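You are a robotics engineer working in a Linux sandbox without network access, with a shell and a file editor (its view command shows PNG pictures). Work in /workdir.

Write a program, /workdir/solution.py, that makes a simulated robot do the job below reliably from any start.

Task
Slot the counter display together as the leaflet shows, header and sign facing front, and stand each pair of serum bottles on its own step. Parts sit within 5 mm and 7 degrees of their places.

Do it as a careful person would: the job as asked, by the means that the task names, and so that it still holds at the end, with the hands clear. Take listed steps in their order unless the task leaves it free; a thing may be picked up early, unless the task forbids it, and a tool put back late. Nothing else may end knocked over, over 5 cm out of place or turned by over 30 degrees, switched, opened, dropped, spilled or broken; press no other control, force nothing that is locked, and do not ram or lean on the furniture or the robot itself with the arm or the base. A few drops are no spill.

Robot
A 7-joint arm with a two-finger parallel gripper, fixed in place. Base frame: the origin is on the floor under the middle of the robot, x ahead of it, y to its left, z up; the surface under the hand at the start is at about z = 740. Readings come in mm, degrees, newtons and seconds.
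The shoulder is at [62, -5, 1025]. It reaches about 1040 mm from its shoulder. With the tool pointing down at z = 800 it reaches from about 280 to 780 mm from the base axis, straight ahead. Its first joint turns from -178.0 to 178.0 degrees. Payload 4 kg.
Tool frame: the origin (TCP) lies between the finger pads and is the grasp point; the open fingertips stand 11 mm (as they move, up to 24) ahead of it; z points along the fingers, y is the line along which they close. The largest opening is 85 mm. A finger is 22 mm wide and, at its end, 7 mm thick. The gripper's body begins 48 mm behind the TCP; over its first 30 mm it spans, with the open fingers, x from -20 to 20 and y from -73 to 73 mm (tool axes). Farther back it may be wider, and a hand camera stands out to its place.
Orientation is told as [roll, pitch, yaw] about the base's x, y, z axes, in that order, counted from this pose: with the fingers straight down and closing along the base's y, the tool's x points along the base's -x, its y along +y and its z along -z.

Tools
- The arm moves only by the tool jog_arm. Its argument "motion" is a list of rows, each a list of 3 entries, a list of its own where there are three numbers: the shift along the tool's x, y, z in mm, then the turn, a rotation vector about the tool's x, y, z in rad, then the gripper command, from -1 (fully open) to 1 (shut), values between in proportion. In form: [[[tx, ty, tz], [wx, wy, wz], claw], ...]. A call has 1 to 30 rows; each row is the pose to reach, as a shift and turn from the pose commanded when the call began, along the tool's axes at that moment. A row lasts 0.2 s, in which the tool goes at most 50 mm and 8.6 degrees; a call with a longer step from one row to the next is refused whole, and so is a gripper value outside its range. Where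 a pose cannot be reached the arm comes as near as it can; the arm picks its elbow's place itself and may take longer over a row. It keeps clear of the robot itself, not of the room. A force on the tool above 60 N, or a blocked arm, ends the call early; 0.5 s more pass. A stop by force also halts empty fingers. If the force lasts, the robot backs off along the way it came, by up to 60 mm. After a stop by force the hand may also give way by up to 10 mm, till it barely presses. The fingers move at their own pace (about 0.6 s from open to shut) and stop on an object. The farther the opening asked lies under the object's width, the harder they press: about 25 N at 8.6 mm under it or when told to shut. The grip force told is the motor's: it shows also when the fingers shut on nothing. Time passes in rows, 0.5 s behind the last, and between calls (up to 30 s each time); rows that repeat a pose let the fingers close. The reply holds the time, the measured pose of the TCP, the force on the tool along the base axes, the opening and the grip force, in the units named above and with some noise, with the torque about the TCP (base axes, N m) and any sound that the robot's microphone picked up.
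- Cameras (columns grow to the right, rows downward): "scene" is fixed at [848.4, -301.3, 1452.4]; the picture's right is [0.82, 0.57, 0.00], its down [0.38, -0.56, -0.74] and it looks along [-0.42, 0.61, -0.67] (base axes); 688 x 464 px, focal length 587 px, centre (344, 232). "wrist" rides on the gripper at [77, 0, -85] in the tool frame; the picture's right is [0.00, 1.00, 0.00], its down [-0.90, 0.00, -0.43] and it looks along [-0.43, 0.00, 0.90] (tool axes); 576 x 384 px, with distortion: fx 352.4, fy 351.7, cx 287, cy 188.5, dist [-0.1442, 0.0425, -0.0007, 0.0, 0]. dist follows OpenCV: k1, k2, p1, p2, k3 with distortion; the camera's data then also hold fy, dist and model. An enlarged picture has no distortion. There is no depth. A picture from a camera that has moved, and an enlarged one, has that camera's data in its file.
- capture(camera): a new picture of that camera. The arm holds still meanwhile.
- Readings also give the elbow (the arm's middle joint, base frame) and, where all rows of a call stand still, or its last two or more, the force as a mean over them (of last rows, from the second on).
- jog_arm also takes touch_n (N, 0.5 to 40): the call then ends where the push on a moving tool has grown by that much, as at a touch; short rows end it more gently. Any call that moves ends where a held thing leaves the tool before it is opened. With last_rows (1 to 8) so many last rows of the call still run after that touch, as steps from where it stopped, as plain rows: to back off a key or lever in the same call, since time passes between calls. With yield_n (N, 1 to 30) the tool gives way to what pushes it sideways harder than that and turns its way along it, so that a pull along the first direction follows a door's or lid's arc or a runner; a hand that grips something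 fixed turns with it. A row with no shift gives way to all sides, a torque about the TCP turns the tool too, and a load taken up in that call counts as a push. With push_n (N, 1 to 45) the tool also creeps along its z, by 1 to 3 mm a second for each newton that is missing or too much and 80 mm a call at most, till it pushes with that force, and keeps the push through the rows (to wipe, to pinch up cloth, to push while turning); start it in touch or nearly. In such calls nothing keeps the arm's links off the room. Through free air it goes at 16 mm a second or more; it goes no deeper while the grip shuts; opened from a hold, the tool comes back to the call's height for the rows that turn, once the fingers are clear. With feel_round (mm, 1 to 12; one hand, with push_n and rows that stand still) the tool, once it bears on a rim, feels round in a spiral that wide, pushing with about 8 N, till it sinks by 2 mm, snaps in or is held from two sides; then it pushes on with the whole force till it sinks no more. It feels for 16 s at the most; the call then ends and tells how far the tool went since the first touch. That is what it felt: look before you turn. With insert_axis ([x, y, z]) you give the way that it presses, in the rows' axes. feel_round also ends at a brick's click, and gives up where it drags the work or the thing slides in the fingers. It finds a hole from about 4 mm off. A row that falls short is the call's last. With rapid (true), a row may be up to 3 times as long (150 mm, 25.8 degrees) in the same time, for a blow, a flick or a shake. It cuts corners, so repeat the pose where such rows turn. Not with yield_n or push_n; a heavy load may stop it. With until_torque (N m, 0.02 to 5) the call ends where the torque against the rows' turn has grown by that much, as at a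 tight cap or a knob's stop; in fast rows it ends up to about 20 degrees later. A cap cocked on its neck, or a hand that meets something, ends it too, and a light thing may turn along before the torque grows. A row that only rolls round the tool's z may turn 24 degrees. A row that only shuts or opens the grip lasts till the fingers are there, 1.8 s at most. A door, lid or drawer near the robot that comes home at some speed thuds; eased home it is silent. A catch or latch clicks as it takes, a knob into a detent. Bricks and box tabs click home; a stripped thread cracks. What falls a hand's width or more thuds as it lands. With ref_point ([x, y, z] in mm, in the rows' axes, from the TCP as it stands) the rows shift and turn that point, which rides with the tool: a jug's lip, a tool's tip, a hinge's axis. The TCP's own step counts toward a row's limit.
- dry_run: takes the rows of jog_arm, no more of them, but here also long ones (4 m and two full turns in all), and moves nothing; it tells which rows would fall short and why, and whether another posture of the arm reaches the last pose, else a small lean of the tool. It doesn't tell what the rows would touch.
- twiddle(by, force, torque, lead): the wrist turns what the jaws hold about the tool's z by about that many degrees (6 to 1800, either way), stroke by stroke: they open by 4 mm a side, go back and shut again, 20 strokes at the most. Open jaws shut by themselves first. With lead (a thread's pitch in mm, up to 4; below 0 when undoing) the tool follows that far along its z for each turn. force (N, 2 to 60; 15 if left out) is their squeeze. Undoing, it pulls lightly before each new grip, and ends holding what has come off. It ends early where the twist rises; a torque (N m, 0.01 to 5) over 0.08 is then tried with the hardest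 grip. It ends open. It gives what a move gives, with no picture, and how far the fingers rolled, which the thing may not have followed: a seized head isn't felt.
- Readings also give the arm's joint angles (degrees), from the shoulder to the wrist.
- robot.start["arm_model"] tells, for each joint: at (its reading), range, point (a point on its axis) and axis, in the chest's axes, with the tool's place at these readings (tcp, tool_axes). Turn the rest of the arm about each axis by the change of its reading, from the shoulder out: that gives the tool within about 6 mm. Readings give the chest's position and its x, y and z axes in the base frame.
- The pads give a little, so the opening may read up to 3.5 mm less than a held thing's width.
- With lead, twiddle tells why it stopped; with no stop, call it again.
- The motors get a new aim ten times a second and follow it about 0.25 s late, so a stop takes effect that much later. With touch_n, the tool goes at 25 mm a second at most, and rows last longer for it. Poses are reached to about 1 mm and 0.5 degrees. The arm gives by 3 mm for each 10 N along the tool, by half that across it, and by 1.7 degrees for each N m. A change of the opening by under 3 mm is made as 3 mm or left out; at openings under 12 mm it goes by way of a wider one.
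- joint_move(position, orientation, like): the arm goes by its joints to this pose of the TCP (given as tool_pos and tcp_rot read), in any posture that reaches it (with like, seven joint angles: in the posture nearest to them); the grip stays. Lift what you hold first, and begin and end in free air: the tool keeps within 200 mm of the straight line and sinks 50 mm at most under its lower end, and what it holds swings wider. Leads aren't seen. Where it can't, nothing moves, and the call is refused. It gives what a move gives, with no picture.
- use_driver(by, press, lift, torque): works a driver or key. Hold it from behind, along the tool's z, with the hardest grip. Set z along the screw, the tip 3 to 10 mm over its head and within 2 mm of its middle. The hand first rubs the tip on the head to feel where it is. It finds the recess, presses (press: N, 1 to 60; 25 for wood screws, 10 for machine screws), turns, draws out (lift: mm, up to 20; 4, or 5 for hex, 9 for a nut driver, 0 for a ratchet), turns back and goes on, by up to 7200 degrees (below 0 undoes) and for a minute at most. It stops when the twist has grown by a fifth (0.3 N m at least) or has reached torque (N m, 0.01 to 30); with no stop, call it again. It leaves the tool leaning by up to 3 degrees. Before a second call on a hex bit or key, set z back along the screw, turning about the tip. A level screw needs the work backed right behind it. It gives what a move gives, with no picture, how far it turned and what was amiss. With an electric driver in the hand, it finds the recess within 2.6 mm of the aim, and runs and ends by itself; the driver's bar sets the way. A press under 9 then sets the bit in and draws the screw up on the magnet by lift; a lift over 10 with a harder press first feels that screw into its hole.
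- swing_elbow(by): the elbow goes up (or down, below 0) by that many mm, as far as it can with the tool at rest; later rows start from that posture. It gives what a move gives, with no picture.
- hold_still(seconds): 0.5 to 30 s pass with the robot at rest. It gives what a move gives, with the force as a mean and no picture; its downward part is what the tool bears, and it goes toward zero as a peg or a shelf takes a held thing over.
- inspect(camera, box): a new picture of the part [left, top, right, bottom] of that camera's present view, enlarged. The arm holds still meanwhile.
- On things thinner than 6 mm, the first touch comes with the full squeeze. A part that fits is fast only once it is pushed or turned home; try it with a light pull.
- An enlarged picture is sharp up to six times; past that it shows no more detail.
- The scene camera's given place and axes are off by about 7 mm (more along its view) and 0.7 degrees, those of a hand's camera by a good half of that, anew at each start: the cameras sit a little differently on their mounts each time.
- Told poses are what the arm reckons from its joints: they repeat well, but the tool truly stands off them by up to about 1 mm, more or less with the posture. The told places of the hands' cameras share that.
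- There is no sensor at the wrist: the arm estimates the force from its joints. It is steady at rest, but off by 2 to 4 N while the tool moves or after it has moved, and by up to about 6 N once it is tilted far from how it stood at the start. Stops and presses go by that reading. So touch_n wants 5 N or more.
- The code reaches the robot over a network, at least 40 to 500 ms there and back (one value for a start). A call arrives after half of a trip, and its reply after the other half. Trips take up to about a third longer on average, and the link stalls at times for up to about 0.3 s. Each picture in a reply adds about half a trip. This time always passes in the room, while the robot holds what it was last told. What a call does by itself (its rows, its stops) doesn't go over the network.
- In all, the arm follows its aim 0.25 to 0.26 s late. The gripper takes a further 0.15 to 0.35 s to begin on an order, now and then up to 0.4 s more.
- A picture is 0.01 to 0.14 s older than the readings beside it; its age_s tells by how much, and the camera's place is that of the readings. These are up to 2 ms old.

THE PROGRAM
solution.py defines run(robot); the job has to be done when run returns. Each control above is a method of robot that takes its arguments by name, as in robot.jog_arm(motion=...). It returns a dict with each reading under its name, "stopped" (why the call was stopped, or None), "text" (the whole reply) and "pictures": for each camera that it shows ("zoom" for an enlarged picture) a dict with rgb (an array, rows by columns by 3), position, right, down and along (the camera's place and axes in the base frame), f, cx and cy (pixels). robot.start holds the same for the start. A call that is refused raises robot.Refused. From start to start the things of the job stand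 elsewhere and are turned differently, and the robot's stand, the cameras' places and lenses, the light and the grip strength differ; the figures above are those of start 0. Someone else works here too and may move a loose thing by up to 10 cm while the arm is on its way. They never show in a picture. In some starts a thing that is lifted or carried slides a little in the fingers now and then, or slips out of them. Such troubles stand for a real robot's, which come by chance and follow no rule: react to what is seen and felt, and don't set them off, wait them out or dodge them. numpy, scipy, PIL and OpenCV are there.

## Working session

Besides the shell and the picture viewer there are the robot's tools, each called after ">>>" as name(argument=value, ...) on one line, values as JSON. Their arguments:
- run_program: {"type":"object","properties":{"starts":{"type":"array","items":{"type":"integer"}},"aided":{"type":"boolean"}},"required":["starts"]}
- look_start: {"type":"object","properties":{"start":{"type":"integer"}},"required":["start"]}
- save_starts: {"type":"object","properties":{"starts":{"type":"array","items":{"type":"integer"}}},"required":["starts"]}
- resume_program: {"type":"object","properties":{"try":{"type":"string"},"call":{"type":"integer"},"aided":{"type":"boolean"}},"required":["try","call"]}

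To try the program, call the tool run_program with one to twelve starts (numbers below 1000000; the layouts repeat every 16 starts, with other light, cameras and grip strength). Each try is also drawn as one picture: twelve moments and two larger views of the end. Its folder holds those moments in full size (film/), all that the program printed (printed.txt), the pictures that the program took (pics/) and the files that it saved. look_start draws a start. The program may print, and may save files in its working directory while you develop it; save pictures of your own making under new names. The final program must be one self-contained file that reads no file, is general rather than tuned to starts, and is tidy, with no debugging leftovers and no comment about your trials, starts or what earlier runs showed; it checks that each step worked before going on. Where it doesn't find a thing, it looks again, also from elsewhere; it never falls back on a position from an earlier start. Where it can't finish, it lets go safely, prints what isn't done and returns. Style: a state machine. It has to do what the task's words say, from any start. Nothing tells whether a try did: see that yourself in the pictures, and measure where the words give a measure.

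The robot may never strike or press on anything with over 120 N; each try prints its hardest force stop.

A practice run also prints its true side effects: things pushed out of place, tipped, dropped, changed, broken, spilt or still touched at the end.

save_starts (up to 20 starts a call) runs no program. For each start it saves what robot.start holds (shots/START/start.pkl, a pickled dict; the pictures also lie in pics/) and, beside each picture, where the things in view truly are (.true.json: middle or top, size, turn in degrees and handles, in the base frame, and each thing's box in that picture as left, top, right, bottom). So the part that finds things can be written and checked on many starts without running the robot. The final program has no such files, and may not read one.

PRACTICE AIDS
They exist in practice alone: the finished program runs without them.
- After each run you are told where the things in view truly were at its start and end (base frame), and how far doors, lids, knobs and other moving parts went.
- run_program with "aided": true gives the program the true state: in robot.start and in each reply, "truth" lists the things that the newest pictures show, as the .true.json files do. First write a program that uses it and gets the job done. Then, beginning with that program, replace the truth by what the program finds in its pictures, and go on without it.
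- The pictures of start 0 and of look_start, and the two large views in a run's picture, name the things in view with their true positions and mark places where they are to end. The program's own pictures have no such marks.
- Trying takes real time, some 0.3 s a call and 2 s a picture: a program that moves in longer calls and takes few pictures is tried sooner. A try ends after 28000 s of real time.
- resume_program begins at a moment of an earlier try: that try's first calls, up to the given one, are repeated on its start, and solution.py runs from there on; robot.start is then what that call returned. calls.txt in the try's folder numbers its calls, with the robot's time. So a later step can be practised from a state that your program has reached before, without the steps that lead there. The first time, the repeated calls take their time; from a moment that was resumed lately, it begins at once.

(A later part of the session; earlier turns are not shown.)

```bash
cd /workdir && wc -l src/* && cat src/f_job.py
```

```text
   420 src/a_geometry.py
   411 src/b_vision.py
   204 src/c_arm.py
   406 src/d_bench.py
   243 src/e_plan.py
   446 src/f_job.py
  2130 total
from e_plan import *


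# ------------------------------------------------------------------ the job

BY_FACES = (3, 0.8, 8, 0.5, 8, 0.5)     # how a part may sit off in the fingers, along the tool's axes
BY_EDGES = (4, 1.2, 4, 3, 8, 3)
TOUCH = 9.0                             # N
# Where the camera looks (in the plinth's frame) and how the hand is turned: yaw, lean, side tilt.
LOOKOUTS = [((-20, -40), 0, 15, 5), ((-250, -30), 0, 25, 10), ((-190, -20), -90, 35, 0),
            ((0, -40), -90, 10, 0), ((180, -40), -90, 25, 0), ((200, -40), -180, 15, -10),
            ((-40, -40), -180, 20, 0)]
# Where to try a part, round the measured place, when it doesn't go in.
PROBES = [(0, 0), (0, 0), (1.2, 1.2), (-1.2, -1.2), (1.2, -1.2), (-1.2, 1.2), (2.4, 2.4), (-2.4, -2.4)]
MOST_PICKS, MOST_SEARCHES = 10, 16


class State(Enum):
    SURVEY = auto()     # find the plinth and every part
    CHOOSE = auto()     # take the next empty seat, and a part and a grasp for it
    APPROACH = auto()   # go to the part and look whether it is still there
    GRASP = auto()
    LIFT = auto()
    CARRY = auto()
    AIM = auto()        # measure the part in the hand and its place
    INSERT = auto()
    RELEASE = auto()
    VERIFY = auto()
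    RECOVER = auto()    # a move was stopped
    SEARCH = auto()     # something isn't where it was thought to be
    REVIEW = auto()     # look the finished display over
    STOP = auto()


class Interrupted(Exception):
    """A move was stopped before its end."""


class Stuck(Exception):
    """The job can't go on."""


class Job:
    def __init__(self, robot):
        self.robot = robot
        self.arm = Arm(robot)
        self.eyes = Eyes(self.arm)
        self.planner = Planner(self.arm)
        self.bench = self.seat = self.plan = None
        self.held = None            # the Grasp of the part in the hand, as last measured
        self.done = {}              # the part in each filled seat
        self.probes = []
        self.clues = []             # the pictures that showed a part not to be at its place
        self.in_doubt = False       # whether the display may not be as it is thought to be
        self.counts = Counter()
        self.state = State.SURVEY

    def run(self):
        try:
            while self.state is not State.STOP:
                try:
                    self.state = getattr(self, self.state.name.lower())()
                except (Interrupted, self.robot.Refused):
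                    self.count("stopped moves", 12)
                    self.state = State.RECOVER
        except Stuck as reason:
            print("Stopped:", reason)
        self.finish()

    def count(self, what, most):
        self.counts[what] += 1
        if self.counts[what] > most:
            raise Stuck("too many " + what)

    # -------------------------------------------------------------- moving and looking

    def move(self, poses, speed=1.0, **options):
        if not self.arm.follow(poses, speed, **options):
            miss = offset(self.arm.pose, poses[-1])
            if self.held and not self.holding():
                raise Interrupted
            if norm(miss[:3]) > 4 or norm(miss[3:]) > 2:
                self.planner.mishaps.append(poses[-1])
                raise Interrupted

    def holding(self):
        return abs(self.arm.width - self.held.width) < max(2.5, 0.15 * self.held.width)

    def travel(self, goal):
        points = hand_points(round(self.arm.width))
        if self.held:
            points = np.r_[points, apply(inv(self.held.pose), self.plan.part.shape.points)]
        if self.bench:
            obstacles = self.bench.obstacles()
        else:
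            obstacles = Solids.box((-1500, 1500), (-1500, 1500), (0, BOARD_LEVEL + 170))
        poses, rooms = self.planner.route(goal, points, obstacles)
        self.move(poses, np.clip(rooms / 35, 0.3, 0.8 if self.held else 1))

    def viewpoint(self, frame, lookout, distance=420):
        (x, y), yaw, lean, tilt = lookout
        attitude = frame @ turn(X, lean) @ turn(Y, tilt) @ turn(Z, yaw) @ DOWN
        return self.arm.lean(self.eyes.facing(apply(frame, (x, y, 20)), attitude, distance), slack=10)[0]

    def look_from(self, frame, lookout):
        self.travel(self.viewpoint(frame, lookout))
        return self.eyes.look("wrist")

    def facing_robot(self, point):
        """A frame on the board at this point whose y leads away from the robot."""
        return shift(*point[:2], BOARD_LEVEL) @ turn(Z, heading(self.arm.outward(point)) - 90)

    def board_zooms(self):
        return [self.eyes.zoom(apply(self.bench.frame, Solids.box(xs, (-200, 120), (0, 100)).surface(400)))
                for xs in ((-400, 60), (-110, 400))]

    def close_views(self, part):
        """A picture from the wrist, and an enlarged one of the part and what it stands on."""
        points = part.points
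        if self.bench.solids([part]).clearance(points) < 50 and part.shape is not STEP:
            points = np.r_[points, place(part.pose) + np.eye(3) * 70, place(part.pose) - np.eye(3) * 70]
        return [self.eyes.look("wrist"), self.eyes.zoom(points)]

    def confirm(self, part, freedom):
        """Measures a resting part from close by; forgets its place if it isn't there."""
        views = self.close_views(part)
        starts = [(part.pose, FAR[1:])]
        if part.shape in RACKS:
            foot, along = part.points[part.points[:, 2].argmin()], np.cross(part.pose[:3, :3] @ part.shape.normal, Z)
            starts += [(turned_about(foot, along, lean) @ part.pose, NEAR) for lean in (-3, 0, 3)]
        others = self.bench.solids([part])
        fits = [fit_one(part.shape, pose, views, freedom, others, reaches) for pose, reaches in starts]
        part.pose = max(fits, key=lambda fit: fit.merit).pose
        if convincing(part.shape, self.bench.follow_up(views, [Play([part], freedom, reach=2)])[part]):
            return True
        self.bench.parts.remove(part)
        self.clues = views
        return False

    def find_in_hand(self, part, views, freedom):
        """The pose of the held part, which may have slid or swung between the fingers."""
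        tool, others = self.arm.pose, self.bench.solids()
        pads = Z * (tip_reach(self.held.width) - 12)

        def slipped(across, slides, swings):
            return np.array([tool @ shift(x, 0, z) @ turned_about(pads, Y, swing) @ inv(self.held.pose)
                             for x, z, swing in product(across, slides, swings)])

        def fitted(poses):
            return [fit_one(part.shape, pose, views, freedom, others, (5, *NEAR), tool) for pose in poses]

        def likelihood(fit):
            slip = offset(part.pose, fit.pose)
            return fit.merit - 0.003 * fit.seen * min(norm(slip[:3]) + norm(slip[3:]), 20)

        fits = fitted(slipped([0], (0, 6, 12), (0, 6, -6, 13, -13)))
        if max(fits, key=likelihood).support < part.shape.proof + 0.1:
            poses = slipped(range(-70, 71, 5), range(-30, 61, 5), range(-90, 91, 6))
            poses = poses[part.shape.solids.distances(inv(poses)[:, :3] @ tool @ np.r_[pads, 1]).min(0) < 12]
            fits += fitted(poses[np.argsort(-colour_scores(part.shape, poses, views, 3))[:100:5]])
        return max(fits, key=likelihood).pose

    # -------------------------------------------------------------- the states

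    def survey(self):
        self.arm.grip(85)
        scene = self.eyes.first["scene"].pose
        middle = place(scene) + scene[:3, 2] * (BOARD_LEVEL - place(scene)[2]) / scene[2, 2]
        for swing in (0, 25, -25, 50, -50):
            frame = self.facing_robot(apply(turned_about(self.arm.shoulder, Z, swing), middle))
            overhead = self.viewpoint(frame, ((0, 0), -45, 20, 0), 480)
            rise = np.clip(place(overhead)[2] - place(self.arm.pose)[2], 0, 150)
            self.arm.follow([self.arm.lean(shift(Z * rise) @ self.arm.pose)[0]])
            self.arm.unwind(overhead)
            first = self.eyes.look("wrist")
            first.camera.balance(first.brightest(), BRIGHTEST_RGB)
            rough = find_plinth(first)
            if rough is None:
                rough = find_plinth(self.eyes.look("scene"))
            if rough is None:
                continue
            frame = shift(*place(rough)[:2], BOARD_LEVEL) @ turn(Z, heading(rough[:3, 0]))
            if frame[:3, 1] @ self.arm.outward(place(frame)) < 0:
                frame = frame @ HALF_TURN
            self.bench = take_stock([first] + [self.look_from(frame, lookout) for lookout in LOOKOUTS], rough)
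            if self.bench:
                correct_scene_camera(self.bench, self.board_zooms())
                return State.CHOOSE
        raise Stuck("the plinth wasn't found")

    def tick_off(self):
        """Notes which seats are filled. A side has to stand straight before it takes the steps."""
        for seat in reversed(SEATS):
            if any(seat in other.on for other in self.done):
                limits = LOOSELY
            elif seat.shape is SIDE:
                limits = 4, 3
            else:
                limits = (5, 7) if seat in self.done else (4, 5.5)
            self.done.pop(seat, None)
            if self.bench.occupant(seat, *limits):
                self.done[seat] = self.bench.occupant(seat, *limits)

    def choose(self):
        bench = self.bench
        self.tick_off()
        empty = [seat for seat in SEATS if seat not in self.done]
        if not empty:
            return State.REVIEW
        loose = [part for part in bench.parts if part not in self.done.values()]
        strays = [part for part in loose if bench.over_plinth(part)]
        strays.sort(key=lambda part: -place(part.pose)[2])
        due = [part for part in loose if part.shape is empty[0].shape and part not in strays]
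        due.sort(key=lambda part: (bench.at_home(part), norm(place(part.pose) - self.arm.shoulder)))
        wanted = Solids.join(part.solids for part in strays + due)
        beside = [part for part in loose if part not in strays + due and wanted.clearance(part.points) < 45]
        beside.sort(key=lambda part: wanted.clearance(part.points))
        for part in strays + due + beside:
            seats = [seat for seat in empty if seat.shape is part.shape]
            own = [seat for seat in seats if bench.occupant(seat, *LOOSELY) is part
                   and all(bench.occupant(below, *LOOSELY) for below in seat.on)]
            self.seat = (own + seats)[0]
            self.plan = self.planner.plan(bench, part, self.seat, direct=self.seat in (empty[0], *own))
            if self.plan:
                return State.APPROACH
        self.count(f"looks for a way to take the {empty[0].name}", 3)
        return State.SEARCH

    def approach(self):
        plan, part = self.plan, self.plan.part
        self.count(f"tries at the {self.seat.name}", 2 * MOST_PICKS)
        self.arm.raise_elbow()
        self.arm.grip(plan.grasp.opening)
        self.travel(self.planner.before(self.planner.held_over(plan.source, plan.grasp, 0)[0]))
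        before = part.pose
        tilt = 1.5 if part.shape in RACKS else 0.3
        if not self.confirm(part, (5, 5, 0.7, tilt, tilt, 4) if self.bench.at_home(part) else (5, 5, 2, 2, 2, 4)):
            return State.SEARCH
        if norm(place(part.pose) - place(before)) > 8 or norm(offset(before, part.pose)[3:]) > 8:
            return State.CHOOSE
        plan.source.pose = part.pose @ inv(before) @ plan.source.pose
        return State.GRASP

    def grasp(self):
        plan, arm = self.plan, self.arm
        self.count(f"grasps of the {self.seat.name}", MOST_PICKS)
        T = self.planner.held_over(plan.source, plan.grasp, 0)[0]
        near = arm.lean(shift(Z * SKIM) @ T if plan.grasp.skims else T @ shift(0, 0, -4))[0]
        self.move([self.planner.before(T), between(self.planner.before(T), near, 0.2)], 0.4)
        if arm.follow([near], 0.3, touch_n=2 * TOUCH) or norm(place(arm.pose) - place(near)) < 4:
            arm.settle(near)
            if plan.grasp.skims:
                self.skim(T)
            else:
                arm.follow([T], 0.3)
            arm.grip(0)
            self.held = replace(plan.grasp, cost=0)
            if self.holding():
                return State.LIFT
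            self.held = None
            arm.grip(plan.grasp.opening)
        self.planner.mishaps.append(T)
        self.move([self.planner.before(arm.pose)], 0.5)
        return State.SEARCH

    def skim(self, T):
        """Feels for the top beside a flat part and sets the fingertips so that they close just over it."""
        arm, grasp = self.arm, self.plan.grasp
        advance = (tip_reach(grasp.width) - tip_reach(grasp.opening)) * -T[2, 2]
        arm.follow([shift(0, 0, -advance - 7) @ T], 0.05, touch_n=TOUCH)
        height = place(arm.pose)[2] + advance + 0.6 - place(T)[2]
        arm.follow([shift(0, 0, height + 3) @ T], 0.2)
        arm.settle(shift(0, 0, height) @ T)

    def column(self, spot, start, end):
        """Poses that take the held part from one height over a spot to another."""
        heights = np.linspace(start, end, int(abs(end - start) / 4) + 2)[1:]
        return [self.planner.held_over(spot, self.held, height)[0] for height in heights]

    def lift(self):
        spot, turns = self.plan.source, self.bench.unhooking(self.plan.part)
        self.bench.parts.remove(self.plan.part)
        self.probes = list(PROBES)
        if turns:
            self.move([self.arm.lean(T @ self.arm.pose)[0] for T in turns], 0.15)
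            spot = replace(spot, pose=turns[-1] @ spot.pose, depth=25)
        self.move(self.column(spot, 0, spot.depth + 4), 0.15)
        return State.CARRY

    def carry(self):
        target = self.plan.target
        self.travel(self.planner.held_over(target, self.held, target.depth + HOVER)[0])
        return State.AIM

    def aim(self):
        bench, part, target, tool = self.bench, self.plan.part, self.plan.target, self.arm.pose
        if not self.holding():
            raise Interrupted
        part.pose = tool @ inv(self.held.pose)
        views = self.close_views(part)
        freedom = BY_EDGES if part.shape in RACKS and self.held.width > part.shape.thickness else BY_FACES
        part.pose = self.find_in_hand(part, views, freedom)
        base = target.base or bench.plinth
        on_base = inv(base.pose) @ target.pose
        plays = [Play([part], freedom, tool, 2)] + [Play([base], (4, 4, 1, 0.05, 0.05, 1))] * (base in bench.racks)
        display = bench.follow_up(views, plays)[bench.plinth]
        self.held = replace(self.held, pose=inv(part.pose) @ tool)
        if target.base is bench.plinth and display.seen > 300 and not convincing(PLINTH, display):
            self.count("looks for the plinth", 5)
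            if not bench.relocate([self.look_from(bench.frame, LOOKOUTS[3]), *self.board_zooms()]):
                self.in_doubt = True
                return self.replan()
        if target.name:
            target.pose = nearest_twin(part.shape, bench.goal(self.seat).pose, target.pose)
        elif target.base:
            target.pose = base.pose @ on_base
        hover, _ = self.planner.held_over(target, self.held, target.depth + HOVER)
        if self.planner.access(target, self.held, self.held.release, bench.obstacles())[1] is None:
            return self.replan()
        if norm(offset(self.arm.pose, hover)[3:]) > 4 or norm((place(hover) - place(self.arm.pose))[:2]) > 8:
            self.count(f"corrections of the {self.seat.name}", 2 * MOST_PICKS)
            return State.CARRY
        return State.INSERT

    def replan(self, direct=False):
        """Finds a spot to set the held part down at, so that it can be taken anew; with direct, or its seat."""
        self.count("changes of plan", 16)
        plan = self.planner.plan(self.bench, self.plan.part, self.seat, self.held, direct)
        if not plan:
            raise Stuck(f"no way to put the {self.plan.part.shape.name} down")
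        self.plan, self.probes = plan, list(PROBES)
        return State.CARRY

    def insert(self):
        arm, target = self.arm, self.plan.target
        spot = replace(target, pose=shift(self.bench.frame[:3, :2] @ self.probes.pop(0)) @ target.pose)
        entry = self.column(spot, spot.depth + HOVER, spot.depth + 3)
        self.move(entry, 0.3)
        arm.settle(entry[-1])
        seated, lean = self.planner.held_over(spot, self.held, 0)
        bottom, wedged = place(seated)[2], spot.wedges_at(lean)
        left = spot.depth + 3
        for _ in range(4):
            through = arm.follow(self.column(spot, left, -2.5 if self.held.sure else -9), 0.12, touch_n=TOUCH)
            left, before = place(arm.pose)[2] - bottom, left
            if not self.holding():
                raise Interrupted
            if left < (2.4 + 1.2 * wedged if target.base else 8):
                return State.RELEASE
            if through or before - left < 1:
                break
        self.move(self.column(spot, left, spot.depth + HOVER), 0.25)
        if self.probes:
            return State.AIM
        self.bench.refusals.add((target.base, target.shape))
        self.in_doubt = True
        return self.replan()

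    def straighten(self):
        """Pushes leaning sides upright with the part that has just been set on them."""
        bench, target = self.bench, self.plan.target
        across = bench.plinth.pose[:3, 0]
        back = across * (across @ (place(bench.seat_pose(self.seat)) - place(target.pose)))
        if norm(back) > 2.5:
            self.arm.follow([shift(back) @ self.arm.pose], 0.05, touch_n=TOUCH)
            target.pose = shift(back) @ target.pose
            for seat in SEATS:
                part = bench.occupant(seat, *LOOSELY)
                if part:
                    part.pose = nearest_twin(part.shape, bench.seat_pose(seat), part.pose)

    def release(self):
        arm, part = self.arm, self.plan.part
        if self.plan.target.on and not part.shape.round:
            self.straighten()
        held, self.held = self.held, None
        part.pose = self.plan.target.pose
        self.bench.parts.append(part)
        arm.grip(held.release)
        self.move([self.planner.before(arm.pose)], 0.4)
        return State.VERIFY

    def verify(self):
        there = self.confirm(self.plan.part, (3, 3, 3, 4, 4, 2))
        return State.CHOOSE if there and not self.in_doubt else State.SEARCH

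    def recover(self):
        arm = self.arm
        arm.follow([arm.pose], rest=2)
        strained = arm.strained
        if self.held and not self.holding():
            self.held = None
            self.bench.traces = [spot for spot in (self.plan.source, self.plan.target) if spot]
        arm.follow([arm.lean(shift(0, 0, 30) @ arm.pose)[0]], 0.3, touch_n=2 * TOUCH)
        arm.raise_elbow()
        if self.bench is None:
            return State.SURVEY
        if strained:
            aloft = self.viewpoint(self.bench.frame, LOOKOUTS[3], 500)
            arm.follow([arm.lean(shift(Z * (place(aloft) - place(arm.pose))) @ arm.pose)[0]], 0.5)
            arm.unwind(aloft)
        return self.replan(direct=bool(self.plan.target.name)) if self.held else State.SEARCH

    def search(self):
        self.count("searches", MOST_SEARCHES)
        bench = self.bench
        focus = apply(inv(bench.frame), place(self.arm.pose))[:2]
        views, self.clues, self.in_doubt = self.clues, [], False
        for count, lookout in enumerate(sorted(LOOKOUTS, key=lambda lookout: norm(lookout[0] - focus)), 1):
            self.travel(self.viewpoint(bench.frame, lookout))
            if count == 1:
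                self.arm.grip(85)
            views.append(self.eyes.look("wrist"))
            if count == 3 and bench.recount(views + self.board_zooms(), 0.35):
                return State.CHOOSE
        bench.recount(views + self.board_zooms())
        return State.CHOOSE

    def review(self):
        self.arm.grip(30)
        views = [self.look_from(self.bench.frame, LOOKOUTS[k]) for k in (0, 6)]
        self.bench.recount(views + [self.eyes.zoom(np.concatenate([body.points for body in self.bench.mounted()]))])
        if all(self.bench.occupant(seat, 5, 7) for seat in SEATS):
            return State.STOP
        self.count("reviews", 3)
        return State.CHOOSE

    def finish(self):
        """Sets down what the hand still holds, takes the hand clear and tells what isn't done."""
        arm = self.arm
        try:
            if self.held and self.holding():
                arm.follow([arm.lean(shift(0, 0, -300) @ arm.pose)[0]], 0.3, touch_n=TOUCH)
                arm.grip(self.held.release)
                arm.follow([self.planner.before(arm.pose)], 0.4)
            self.held = None
            if self.bench and place(arm.pose)[2] < self.bench.level + 260:
                self.look_from(self.bench.frame, LOOKOUTS[3])
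        except (Interrupted, self.robot.Refused):
            print("The hand couldn't be taken clear.")
        undone = [seat.name for seat in SEATS if not (self.bench and self.bench.occupant(seat, 5, 7))]
        print("Not done: " + ", ".join(undone) if undone else "The display stands complete.")


def run(robot):
    Job(robot).run()
```

View /workdir/view/a.png

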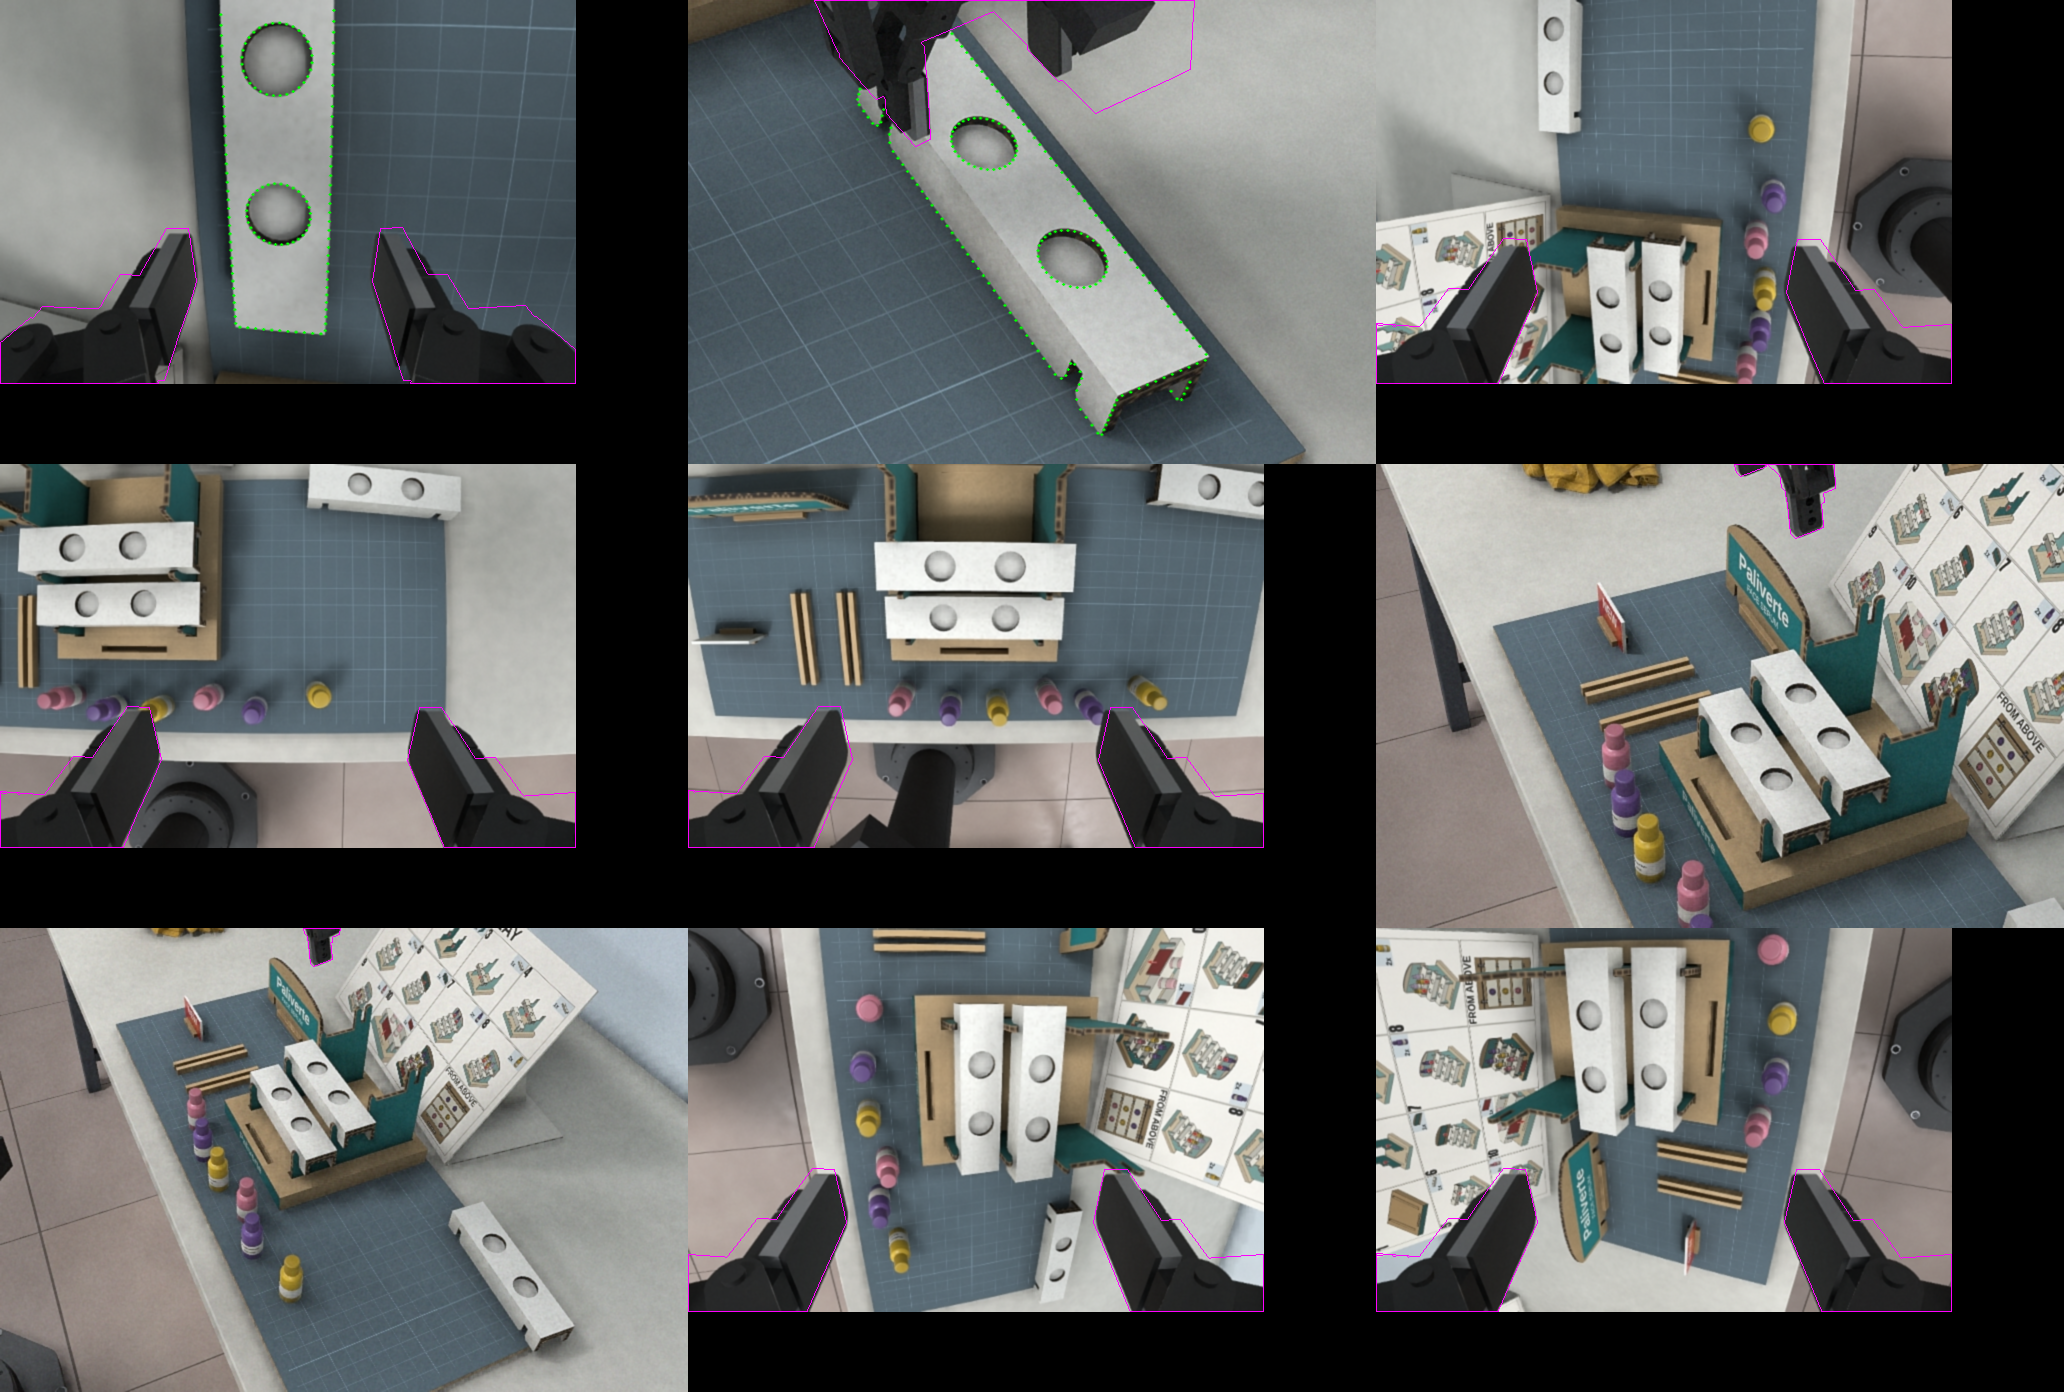

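```bash
cd /workdir && cat src/d_bench.py
```

```text
from c_arm import *


# ------------------------------------------------------------------ where things are

BOARD_LEVEL = 748.0
BOARD = (-380, 380), (-200, 120)        # round the plinth's middle
LOOSELY = 12, 10                        # how far off a part may be that is still in its seat
STOCK = {STEP: 3, SIDE: 2, HEADER: 1, SIGN: 1, **{bottle: 2 for bottle in BOTTLES}}


@dataclass(eq=False)
class Spot:
    """A pose in which a part can rest, and how it goes in or comes out there."""
    shape: Shape
    pose: np.ndarray
    depth: float        # the lift that frees the part
    mouth: float        # the height over the part's middle about which it may lean
    lean: float         # the most that it may lean meanwhile
    name: str = ""      # of a seat in the display
    on: tuple = ()      # the seats of the parts that carry it
    base: Body = None   # the rack or plinth in whose slot it lies

    @property
    def risk(self):
        """The cost of setting a part down here: a plate that stands free may topple."""
        return 2.0 if self.shape in RACKS and self.base is None else 0.0

    def wedges_at(self, lean):
        """How far over its seat the header binds in its forks when it leans that much."""
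        if self.shape is not HEADER or not self.on:
            return 0.0
        return max(self.depth - 4 - 2 / np.tan(np.radians(lean + 0.1)), 0)


def make_seats():
    """The parts' places in the plinth's frame, in the leaflet's order."""
    side_z = SIDE_SLOT_FLOOR + 76
    sides = tuple(Spot(SIDE, shift(x, SIDE_Y, side_z), 20, -58, 2, name + " side")
                  for x, name in ((SIDE_X, "right"), (-SIDE_X, "left")))
    steps = [Spot(STEP, shift(0, SIDE_Y + y, side_z + z - 3), 40, 3, 12, name + " step", sides)
             for (y, z), name in zip(TREADS, ("front", "middle", "top"))]
    header = Spot(HEADER, shift(0, SIDE_Y + FORK_Y, side_z + FORK_FLOOR + 32.5), 27, -9, 20, "header", sides)
    bottles = [Spot(bottle, step.pose @ shift(x, 0, RECESS_FLOOR + 34), 6, -31, 2, f"{name} {bottle.name}", (step,))
               for step, bottle in zip(steps[::-1], BOTTLES[::-1])
               for x, name in ((-RECESS_X, "left"), (RECESS_X, "right"))]
    sign = Spot(SIGN, shift(0, SIGN_Y, SIGN_SLOT_FLOOR + 21), 14, -9, 2, "sign")
    return [*sides, *steps, header, *bottles, sign]


SEATS = make_seats()
# The turns in which a plate can stand in a slot that runs along x.
STANDS = {SIDE: [turn(Z, 90), turn(Z, 90) @ turn(X, -90)],
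          HEADER: [turn(Y, spin) for spin in (0, 90, -90)],
          SIGN: [turn(Y, spin) for spin in (0, 90, -90, 180)]}
PLINTH_SLOTS = {SIDE: [shift(x, SIDE_Y, SIDE_SLOT_FLOOR) @ turn(Z, 90) for x in (-SIDE_X, SIDE_X)],
                SIGN: [shift(0, SIGN_Y, SIGN_SLOT_FLOOR)]}


def standing(shape, foot, attitude):
    """The pose in which a part, turned to an attitude, has its lowest edge or face at a foot."""
    points = apply(attitude, shape.points)
    lowest = points[points[:, 2] < points[:, 2].min() + 0.5]
    middle = (lowest.min(0) + lowest.max(0)) / 2
    return foot @ shift(-middle[0], -middle[1], -points[:, 2].min()) @ attitude


def nearest_twin(shape, pose, like):
    return max((pose @ twin for twin in shape.twins), key=lambda T: (T[:3, :3] * like[:3, :3]).sum())


def misfit(shape, pose, wanted):
    """The shift (along wanted's axes) and the angle between two poses of a part."""
    turned = norm(offset(wanted, nearest_twin(shape, pose, wanted))[3:])
    return offset(wanted, pose)[:3], angle(pose[:3, 2], wanted[:3, 2]) if shape.round else turned


def convincing(shape, fit, plainly=0.0):
    """Whether the pictures show the part where the fit has it."""
    return fit.seen > (25 if shape.round else 50) and fit.support > shape.proof + plainly * (1 - shape.proof)


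def together(fits):
    seen = sum(fit.seen for fit in fits)
    return Fit(fits[0].pose, seen, sum(fit.seen * fit.support for fit in fits) / max(seen, 1))


def grid(frame, xs, ys, spacing):
    return apply(frame, np.mgrid[xs[0]:xs[1]:spacing, ys[0]:ys[1]:spacing, 0:1].reshape(3, -1).T)


def upside_down(sign, views, others):
    """Whether the pictures show the lettering in the half of the sign that was taken for the lower."""
    halves = [grid(sign.pose @ shift(0, -2, 0) @ turn(X, 90), (-20, 21), zs, 1.5) for zs in ((4, 13), (-13, -4))]
    reds = [], []
    for view in views:
        if angle(view.eye - place(sign.pose), -sign.pose[:3, 1]) < 70:
            for points, red in zip(halves, reds):
                at = view.project(points)
                shown = view.holds(at, 2) & ~Solids.join([view.hand, others]).hide(view.eye, points, 0.5)
                red.extend(tint(view.rgb(at))[0][shown])
    return min(map(len, reds)) > 20 and np.mean(reds[0]) > np.mean(reds[1]) + 0.12


class Bench:
    """The plinth, the parts that have been found and the things that they stand on."""

    def __init__(self, plinth_pose):
        self.plinth = Body(PLINTH, plinth_pose)
        self.frame = plinth_pose @ shift(0, 0, -13)     # on the board, where the plinth first stood
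        self.parts = []
        self.homes = []                                 # where parts stood at first
        self.racks = []
        self.traces = []                                # the Spots between which a part was last lost
        self.refusals = set()                           # slots' bases and the shapes that didn't go in there

    @property
    def level(self):
        return place(self.frame)[2]

    @property
    def bodies(self):
        return [self.plinth, *self.parts]

    def solids(self, but=()):
        return Solids.join(body.solids for body in self.bodies + self.racks if body not in but)

    def obstacles(self, but=()):
        """All that has to be kept off: the parts, the board, the table, the leaflet and what may stand beside."""
        room = [Solids.box(*BOARD, (-8, 0)), Solids.box((-900, 900), (-260, 900), (-200, -8)),
                Solids.box((-360, 380), (0, 200), (0, 320)).at(shift(0, 135, 0) @ turn(X, -30)),
                Solids.box((-900, -560), (-240, 900), (-8, 130)), Solids.box((560, 900), (-240, 900), (-8, 130))]
        return Solids.join([self.solids(but), Solids.join(room).at(self.frame)])

    def note_homes(self):
        """Keeps the parts' first places as spots to set them down at, and the racks there."""
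        self.homes = [Body(part.shape, part.pose) for part in self.parts]
        for part in self.parts:
            if part.shape in RACKS:
                along = np.cross(part.pose[:3, :3] @ part.shape.normal, Z)
                pose = shift(*place(part.pose)[:2], self.level + 6) @ turn(Z, heading(along))
                self.racks.append(Body(RACKS[part.shape], pose))

    def at_home(self, part):
        return any(norm(place(part.pose) - place(home.pose)) < 6 for home in self.homes)

    def missing(self):
        return [shape for shape, count in STOCK.items()
                for _ in range(count - sum(part.shape is shape for part in self.parts))]

    # -------------------------------------------------------------- seats and other spots

    def seat_pose(self, seat):
        return self.plinth.pose @ seat.pose

    def occupant(self, seat, shifted=4.0, turned=5.5):
        """The part that sits properly in a seat, if any."""
        for part in self.parts:
            if part.shape is seat.shape:
                by, degrees = misfit(part.shape, part.pose, self.seat_pose(seat))
                if norm(by) < shifted and by[2] < 0.7 * shifted and degrees < turned:
                    return part
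        return None

    def goal(self, seat):
        """A seat as a spot on the bench, following the parts that carry it."""
        pose = self.seat_pose(seat)
        mouth = apply(pose, Z * seat.mouth)
        drift = np.zeros(3)
        for below in seat.on:
            part, nominal = self.occupant(below, *LOOSELY), self.seat_pose(below)
            if part:
                drift += apply(nearest_twin(part.shape, part.pose, nominal) @ inv(nominal), mouth) - mouth
        return replace(seat, pose=shift(drift / max(len(seat.on), 1)) @ pose, base=self.plinth)

    def over_plinth(self, body):
        return (np.abs(apply(inv(self.plinth.pose), place(body.pose))[:2]) < (100, 111)).all()

    def mounted(self):
        """The plinth and the parts that stand on it."""
        return [body for body in self.bodies if self.over_plinth(body)]

    def spot_of(self, body):
        """How a part comes out of where it rests."""
        shape, pose = body.shape, body.pose
        bottom = body.points[:, 2].min() - place(pose)[2]
        for seat in SEATS:
            by, degrees = misfit(shape, pose, self.seat_pose(seat))
            if seat.shape is shape and norm(by) < 25 and degrees < 25:
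                return Spot(shape, pose, seat.depth, seat.mouth, seat.lean + 2)
        if shape in RACKS and abs(pose[2, :3] @ shape.normal) < 0.3:
            return Spot(shape, pose, 20 if self.over_plinth(body) else 13, bottom + 8, 9)
        return Spot(shape, pose, 3, bottom, 22 if shape is STEP and pose[2, 2] > 0.97 else 3)

    def unhooking(self, part):
        """The turns that bring a step level when it hangs aslant on another part by its upper notch."""
        tilt = angle(part.pose[:3, 2], Z)
        if part.shape is not STEP or not 7 < tilt < 70:
            return []
        notch = apply(part.pose, (SIDE_X * np.sign(part.pose[2, 0]), 0, -6))
        if self.solids([part]).clearance(notch[None]) > 3:
            return []
        axis = unit(np.cross(part.pose[:3, 2], Z))
        return [turned_about(notch, axis, degrees) for degrees in np.linspace(0, tilt, 8)[1:]]

    def slots(self, shape):
        """The slots that take a plate: each as its base and a frame on its floor."""
        slots = [(rack, rack.pose @ shift(0, 0, -6)) for rack in self.racks
                 if rack.shape is not RACKS[SIGN] or shape is SIGN]
        slots += [(self.plinth, self.plinth.pose @ floor) for floor in PLINTH_SLOTS.get(shape, ())]
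        return [(base, floor) for base, floor in slots if (base, shape) not in self.refusals]

    def clearings(self, part, attitude, near):
        """Up to two poses of a part, turned to an attitude, where the board has room for it."""
        taken = np.concatenate([body.points for body in self.bodies + self.racks if body is not part])
        pose = standing(part.shape, UPRIGHT, attitude)
        spots = grid(UPRIGHT, *BOARD, 15)
        prints = (spots[:, None] + apply(pose, part.shape.points[::len(part.shape.points) // 50]))[..., :2]
        room = KDTree(apply(inv(self.frame), taken)[:, :2]).query(prints, distance_upper_bound=60)[0].min(1)
        within = (np.abs(prints - np.mean(BOARD, 1)) < np.ptp(BOARD, axis=1) / 2).all((1, 2))
        inland = prints[..., 1].min(1) - BOARD[1][0] + 10
        worth = np.minimum(room, inland).clip(None, 60) - 0.08 * norm(apply(self.frame, spots) - near, axis=1)
        poses, free = [], within & (room > 12)
        while free.any() and len(poses) < 2:
            best = spots[free][worth[free].argmax()]
            free &= norm(spots - best, axis=1) > 200
            poses.append(self.frame @ shift(best) @ pose)
        return poses

    def stages(self, part, near, anyhow):
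        """Free spots to set a part down at; anyhow includes those in other attitudes."""
        shape = part.shape
        if shape in RACKS:
            places = [(base, standing(shape, floor @ flip, stand)) for base, floor in self.slots(shape)
                      for flip in (UPRIGHT, HALF_TURN) for stand in STANDS[shape][:None if anyhow else 1]]
        else:
            places = [(None, home.pose) for home in self.homes if home.shape is shape]
        if anyhow and shape is not SIGN:
            places += [(None, pose) for rest in STANDS.get(shape, [UPRIGHT]) + shape.rests[1:]
                       for yaw in range(0, shape.headings(rest), 45)
                       for pose in self.clearings(part, turn(Z, yaw) @ rest, near)]
        bodies = [(base, Body(shape, pose)) for base, pose in places]
        return [replace(self.spot_of(body), lean=2, base=base) for base, body in bodies
                if self.solids([part, base]).clearance(body.points) > 5]

    # -------------------------------------------------------------- keeping track

    def follow_up(self, views, extra=(), reaches=(7, 4, *NEAR)):
        """Fits all that is known to new pictures and takes over what they bear out.

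        extra holds the Plays of bodies that may have moved farther than the rest.
        Returns each body's Fit.
        """
        special = [play.bodies[0] for play in extra]
        mounted = self.mounted()
        bodies = self.bodies + [body for body in special if body not in self.bodies]
        plays = [Play(mounted, (6, 6, 1, 0.05, 0.05, 2)), *extra]
        for part in self.parts:
            if part not in special:
                give, tilt = 0.6 if part in mounted else 2.5, 0.8 if part.shape in RACKS else 0.2
                plays.append(Play([part], (give, give, 0.4, tilt, tilt, give / 2)))
        fixed = {view.camera: (1, 1, 1, 0.08, 0.08, 0.08) for view in views if not view.camera.on_hand}
        mounts = {camera: camera.correction for camera in fixed}
        fits = dict(zip(bodies, refine(bodies, views, plays, reaches, self.solids(bodies), fixed)))
        for camera, mount in mounts.items():
            camera.correction = mount
        display = together([fits[body] for body in mounted])
        for body, fit in fits.items():
            riding = body in mounted and body not in special
            if convincing(PLINTH, display) if riding else convincing(body.shape, fit):
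                body.pose = fit.pose
        return {**fits, self.plinth: display}

    def relocate(self, views):
        """Looks for the plinth round where it was and moves what stands on it along; True if found."""
        mounted, best = self.mounted(), None
        spots = grid(self.plinth.pose @ shift(0, 0, -13), (-130, 130), (-130, 130), 8)
        for seed in search(PLINTH, views, resting_poses(PLINTH, views, spots)):
            for facing in (UPRIGHT, HALF_TURN):
                move = seed.pose @ facing @ inv(self.plinth.pose)
                moved = [Body(body.shape, move @ body.pose) for body in mounted]
                fits = refine(moved, views, [Play(moved, RESTING)], FAR)
                if best is None or together(fits).merit > together(best).merit:
                    best = fits
        found = best is not None and convincing(PLINTH, together(best))
        if found:
            adopt(mounted, best)
        return found

    def recount(self, views, plainly=0.0):
        """Checks every part against the pictures and looks for the missing; True if all are found.

        A missing part has to show by so much more plainly than one that is where it was.
        """
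        if not convincing(PLINTH, self.follow_up(views)[self.plinth]):
            self.relocate(views)
        for shape in dict.fromkeys(self.missing()):
            self.find(shape, views, plainly)
        fits = self.follow_up(views, reaches=NEAR)
        gone = [part for part in self.parts if fits[part].seen > 150 and not convincing(part.shape, fits[part])]
        self.parts = [part for part in self.parts if part not in gone]
        for shape in dict.fromkeys(self.missing() if gone else ()):
            self.find(shape, views, plainly)
        for part in self.parts:
            if part.shape is SIGN and upside_down(part, views, self.solids([part])):
                part.pose = part.pose @ turn(Y, 180)
        return not self.missing()

    def find_upright(self, shape, views):
        """Looks for the parts of a shape that stand on the board."""
        spots = grid(self.frame, (-520, 520), (-260, 150), 5 if shape.round or shape is SIGN else 7)
        poses = resting_poses(shape, views, spots)
        self.admit(shape, search(shape, views, poses, self.solids(), False, 14, STOCK[shape]), views, RESTING)

    def find(self, shape, views, plainly):
        """Looks for the missing parts of a shape, however they stand, lie or lean."""
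        masked = [view.without(self.bodies + self.racks) for view in views]
        spacing = 5 if shape.round or shape is SIGN else 7
        spots = np.r_[grid(self.frame, (-520, 520), (-260, 200), spacing),
                      grid(self.plinth.pose @ shift(0, 0, 13), (-100, 100), (-111, 111), spacing)]
        space = apply(self.frame, np.moveaxis(np.mgrid[-520:520:8, -260:260:8, 0:230:8], 0, -1))
        guesses = [resting_poses(shape, masked, spots, rest) for rest in shape.rests]
        guesses += [loose_poses(shape, masked, space, 8, colour) for colour in {shape.colour, shape.back}]
        likely = [self.seat_pose(seat) for seat in SEATS if seat.shape is shape]
        likely += [spot.pose for spot in self.traces if spot.shape is shape]
        fits = [fit_one(shape, pose, views, (5,) * 6, self.solids(), FAR[1:]) for pose in likely]
        for poses in guesses:
            fits += search(shape, masked, poses, self.solids(), True, 5, self.missing().count(shape))
        self.admit(shape, fits, views, (2,) * 6, plainly)

    def admit(self, shape, fits, views, freedom, plainly=0.0):
        """Takes up the best of these fits that show plainly and rest on something without cutting into it."""
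        for fit in sorted(fits, key=lambda fit: -fit.merit):
            if shape in self.missing():
                fit = fit_one(shape, fit.pose, views, freedom, self.solids(), NEAR[1:])
                part = Body(shape, fit.pose)
                if (convincing(shape, fit, plainly) and fit.least > shape.proof / 2
                        and self.obstacles().clearance(part.points) < 6
                        and self.obstacles([self.plinth]).clearance(part.points) > (-9.5 if shape.round else -3.5)
                        and self.solids().clearance(part.solids.poses[:, :3, 3]) > 0):
                    self.parts.append(part)


def adopt(bodies, fits):
    for body, fit in zip(bodies, fits):
        body.pose = fit.pose


def balance_on_plinth(views, plinth_pose):
    """Takes a camera's colour cast from the plinth's bare top."""
    patch = grid(plinth_pose @ shift(0, 0, 13), (-55, 56), (-80, 100), 10)
    pixels = []
    for view in views:
        at = view.project(patch)
        pixels.append(view.rgb(at)[view.holds(at, 2) & ~view.hand.hide(view.eye, patch, 5)] / view.camera.gains)
    if sum(map(len, pixels)) > 30:
        views[0].camera.balance(np.concatenate(pixels), PLINTH_RGB)


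def find_plinth(view):
    """The plinth's rough pose from one picture, or None."""
    spots = grid(shift(0, 0, BOARD_LEVEL), (-400, 1000), (-1000, 1000), 10)
    fits = search(PLINTH, [view], resting_poses(PLINTH, [view], spots))
    fits = [fit_one(PLINTH, fit.pose, [view], (20, 20, 10, 1, 1, 20), reaches=FAR) for fit in fits]
    best = max(fits, key=lambda fit: fit.merit, default=None)
    return best.pose if best and best.seen > 450 and best.support > 0.5 else None


def take_stock(views, rough):
    """Corrects the wrist camera on the plinth and finds the parts; None if it isn't the plinth."""
    camera, mount = views[0].camera, (4, 4, 6, 0.5, 0.5, 0.5)
    camera.correction = np.eye(4)
    spots = grid(shift(*place(rough)[:2], BOARD_LEVEL), (-120, 120), (-120, 120), 8)
    seeds = [(fit, np.eye(4)) for fit in search(PLINTH, views, resting_poses(PLINTH, views, spots))]
    for _ in range(3):
        trials = []
        for (seed, camera.correction), facing in product(seeds, (UPRIGHT, HALF_TURN)):
            body = Body(PLINTH, shift(*place(seed.pose)[:2], BOARD_LEVEL + 13) @ turn(Z, heading(seed.pose[:3, 0])) @ facing)
            plays = [Play([body], (20, 20, 3, 0, 0, 20))]
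            trials.append((refine([body], views, plays, (14, *FAR), cameras={camera: mount})[0], camera.correction))
        seeds = sorted(trials, key=lambda trial: -trial[0].merit)[:1]
    if not seeds or seeds[0][0].support < 0.55:
        return None
    fit, camera.correction = seeds[0]
    balance_on_plinth(views, fit.pose)
    bench = Bench(fit.pose)
    for shape in STOCK:
        bench.find_upright(shape, views)
    bodies = bench.bodies
    plays = [Play([body], (5, 5, 0.2, 0, 0, 5)) for body in bodies] + [Play(bodies, (0, 0, 3, 0, 0, 0))]
    adopt(bodies, refine(bodies, views, plays, NEAR, cameras={camera: mount}))
    bench.frame = bench.plinth.pose @ shift(0, 0, -13)
    bench.note_homes()
    return bench


def correct_scene_camera(bench, views):
    """Lines the scene camera up with the things whose poses the wrist camera has measured."""
    camera, racks = views[0].camera, bench.solids(bench.bodies)
    trials = []
    for tilt in [(0, 0), (0.7, 0.7), (0.7, -0.7), (-0.7, 0.7), (-0.7, -0.7)]:
        camera.correction = turn([*tilt, 0])
        fits = refine(bench.bodies, views, [], (20, 14, *FAR), racks, {camera: (7, 7, 10, 0.8, 0.8, 0.8)})
        trials.append((sum(fit.merit for fit in fits), camera.correction))
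    camera.correction = max(trials, key=lambda trial: trial[0])[1]
    balance_on_plinth(views, bench.plinth.pose)
```

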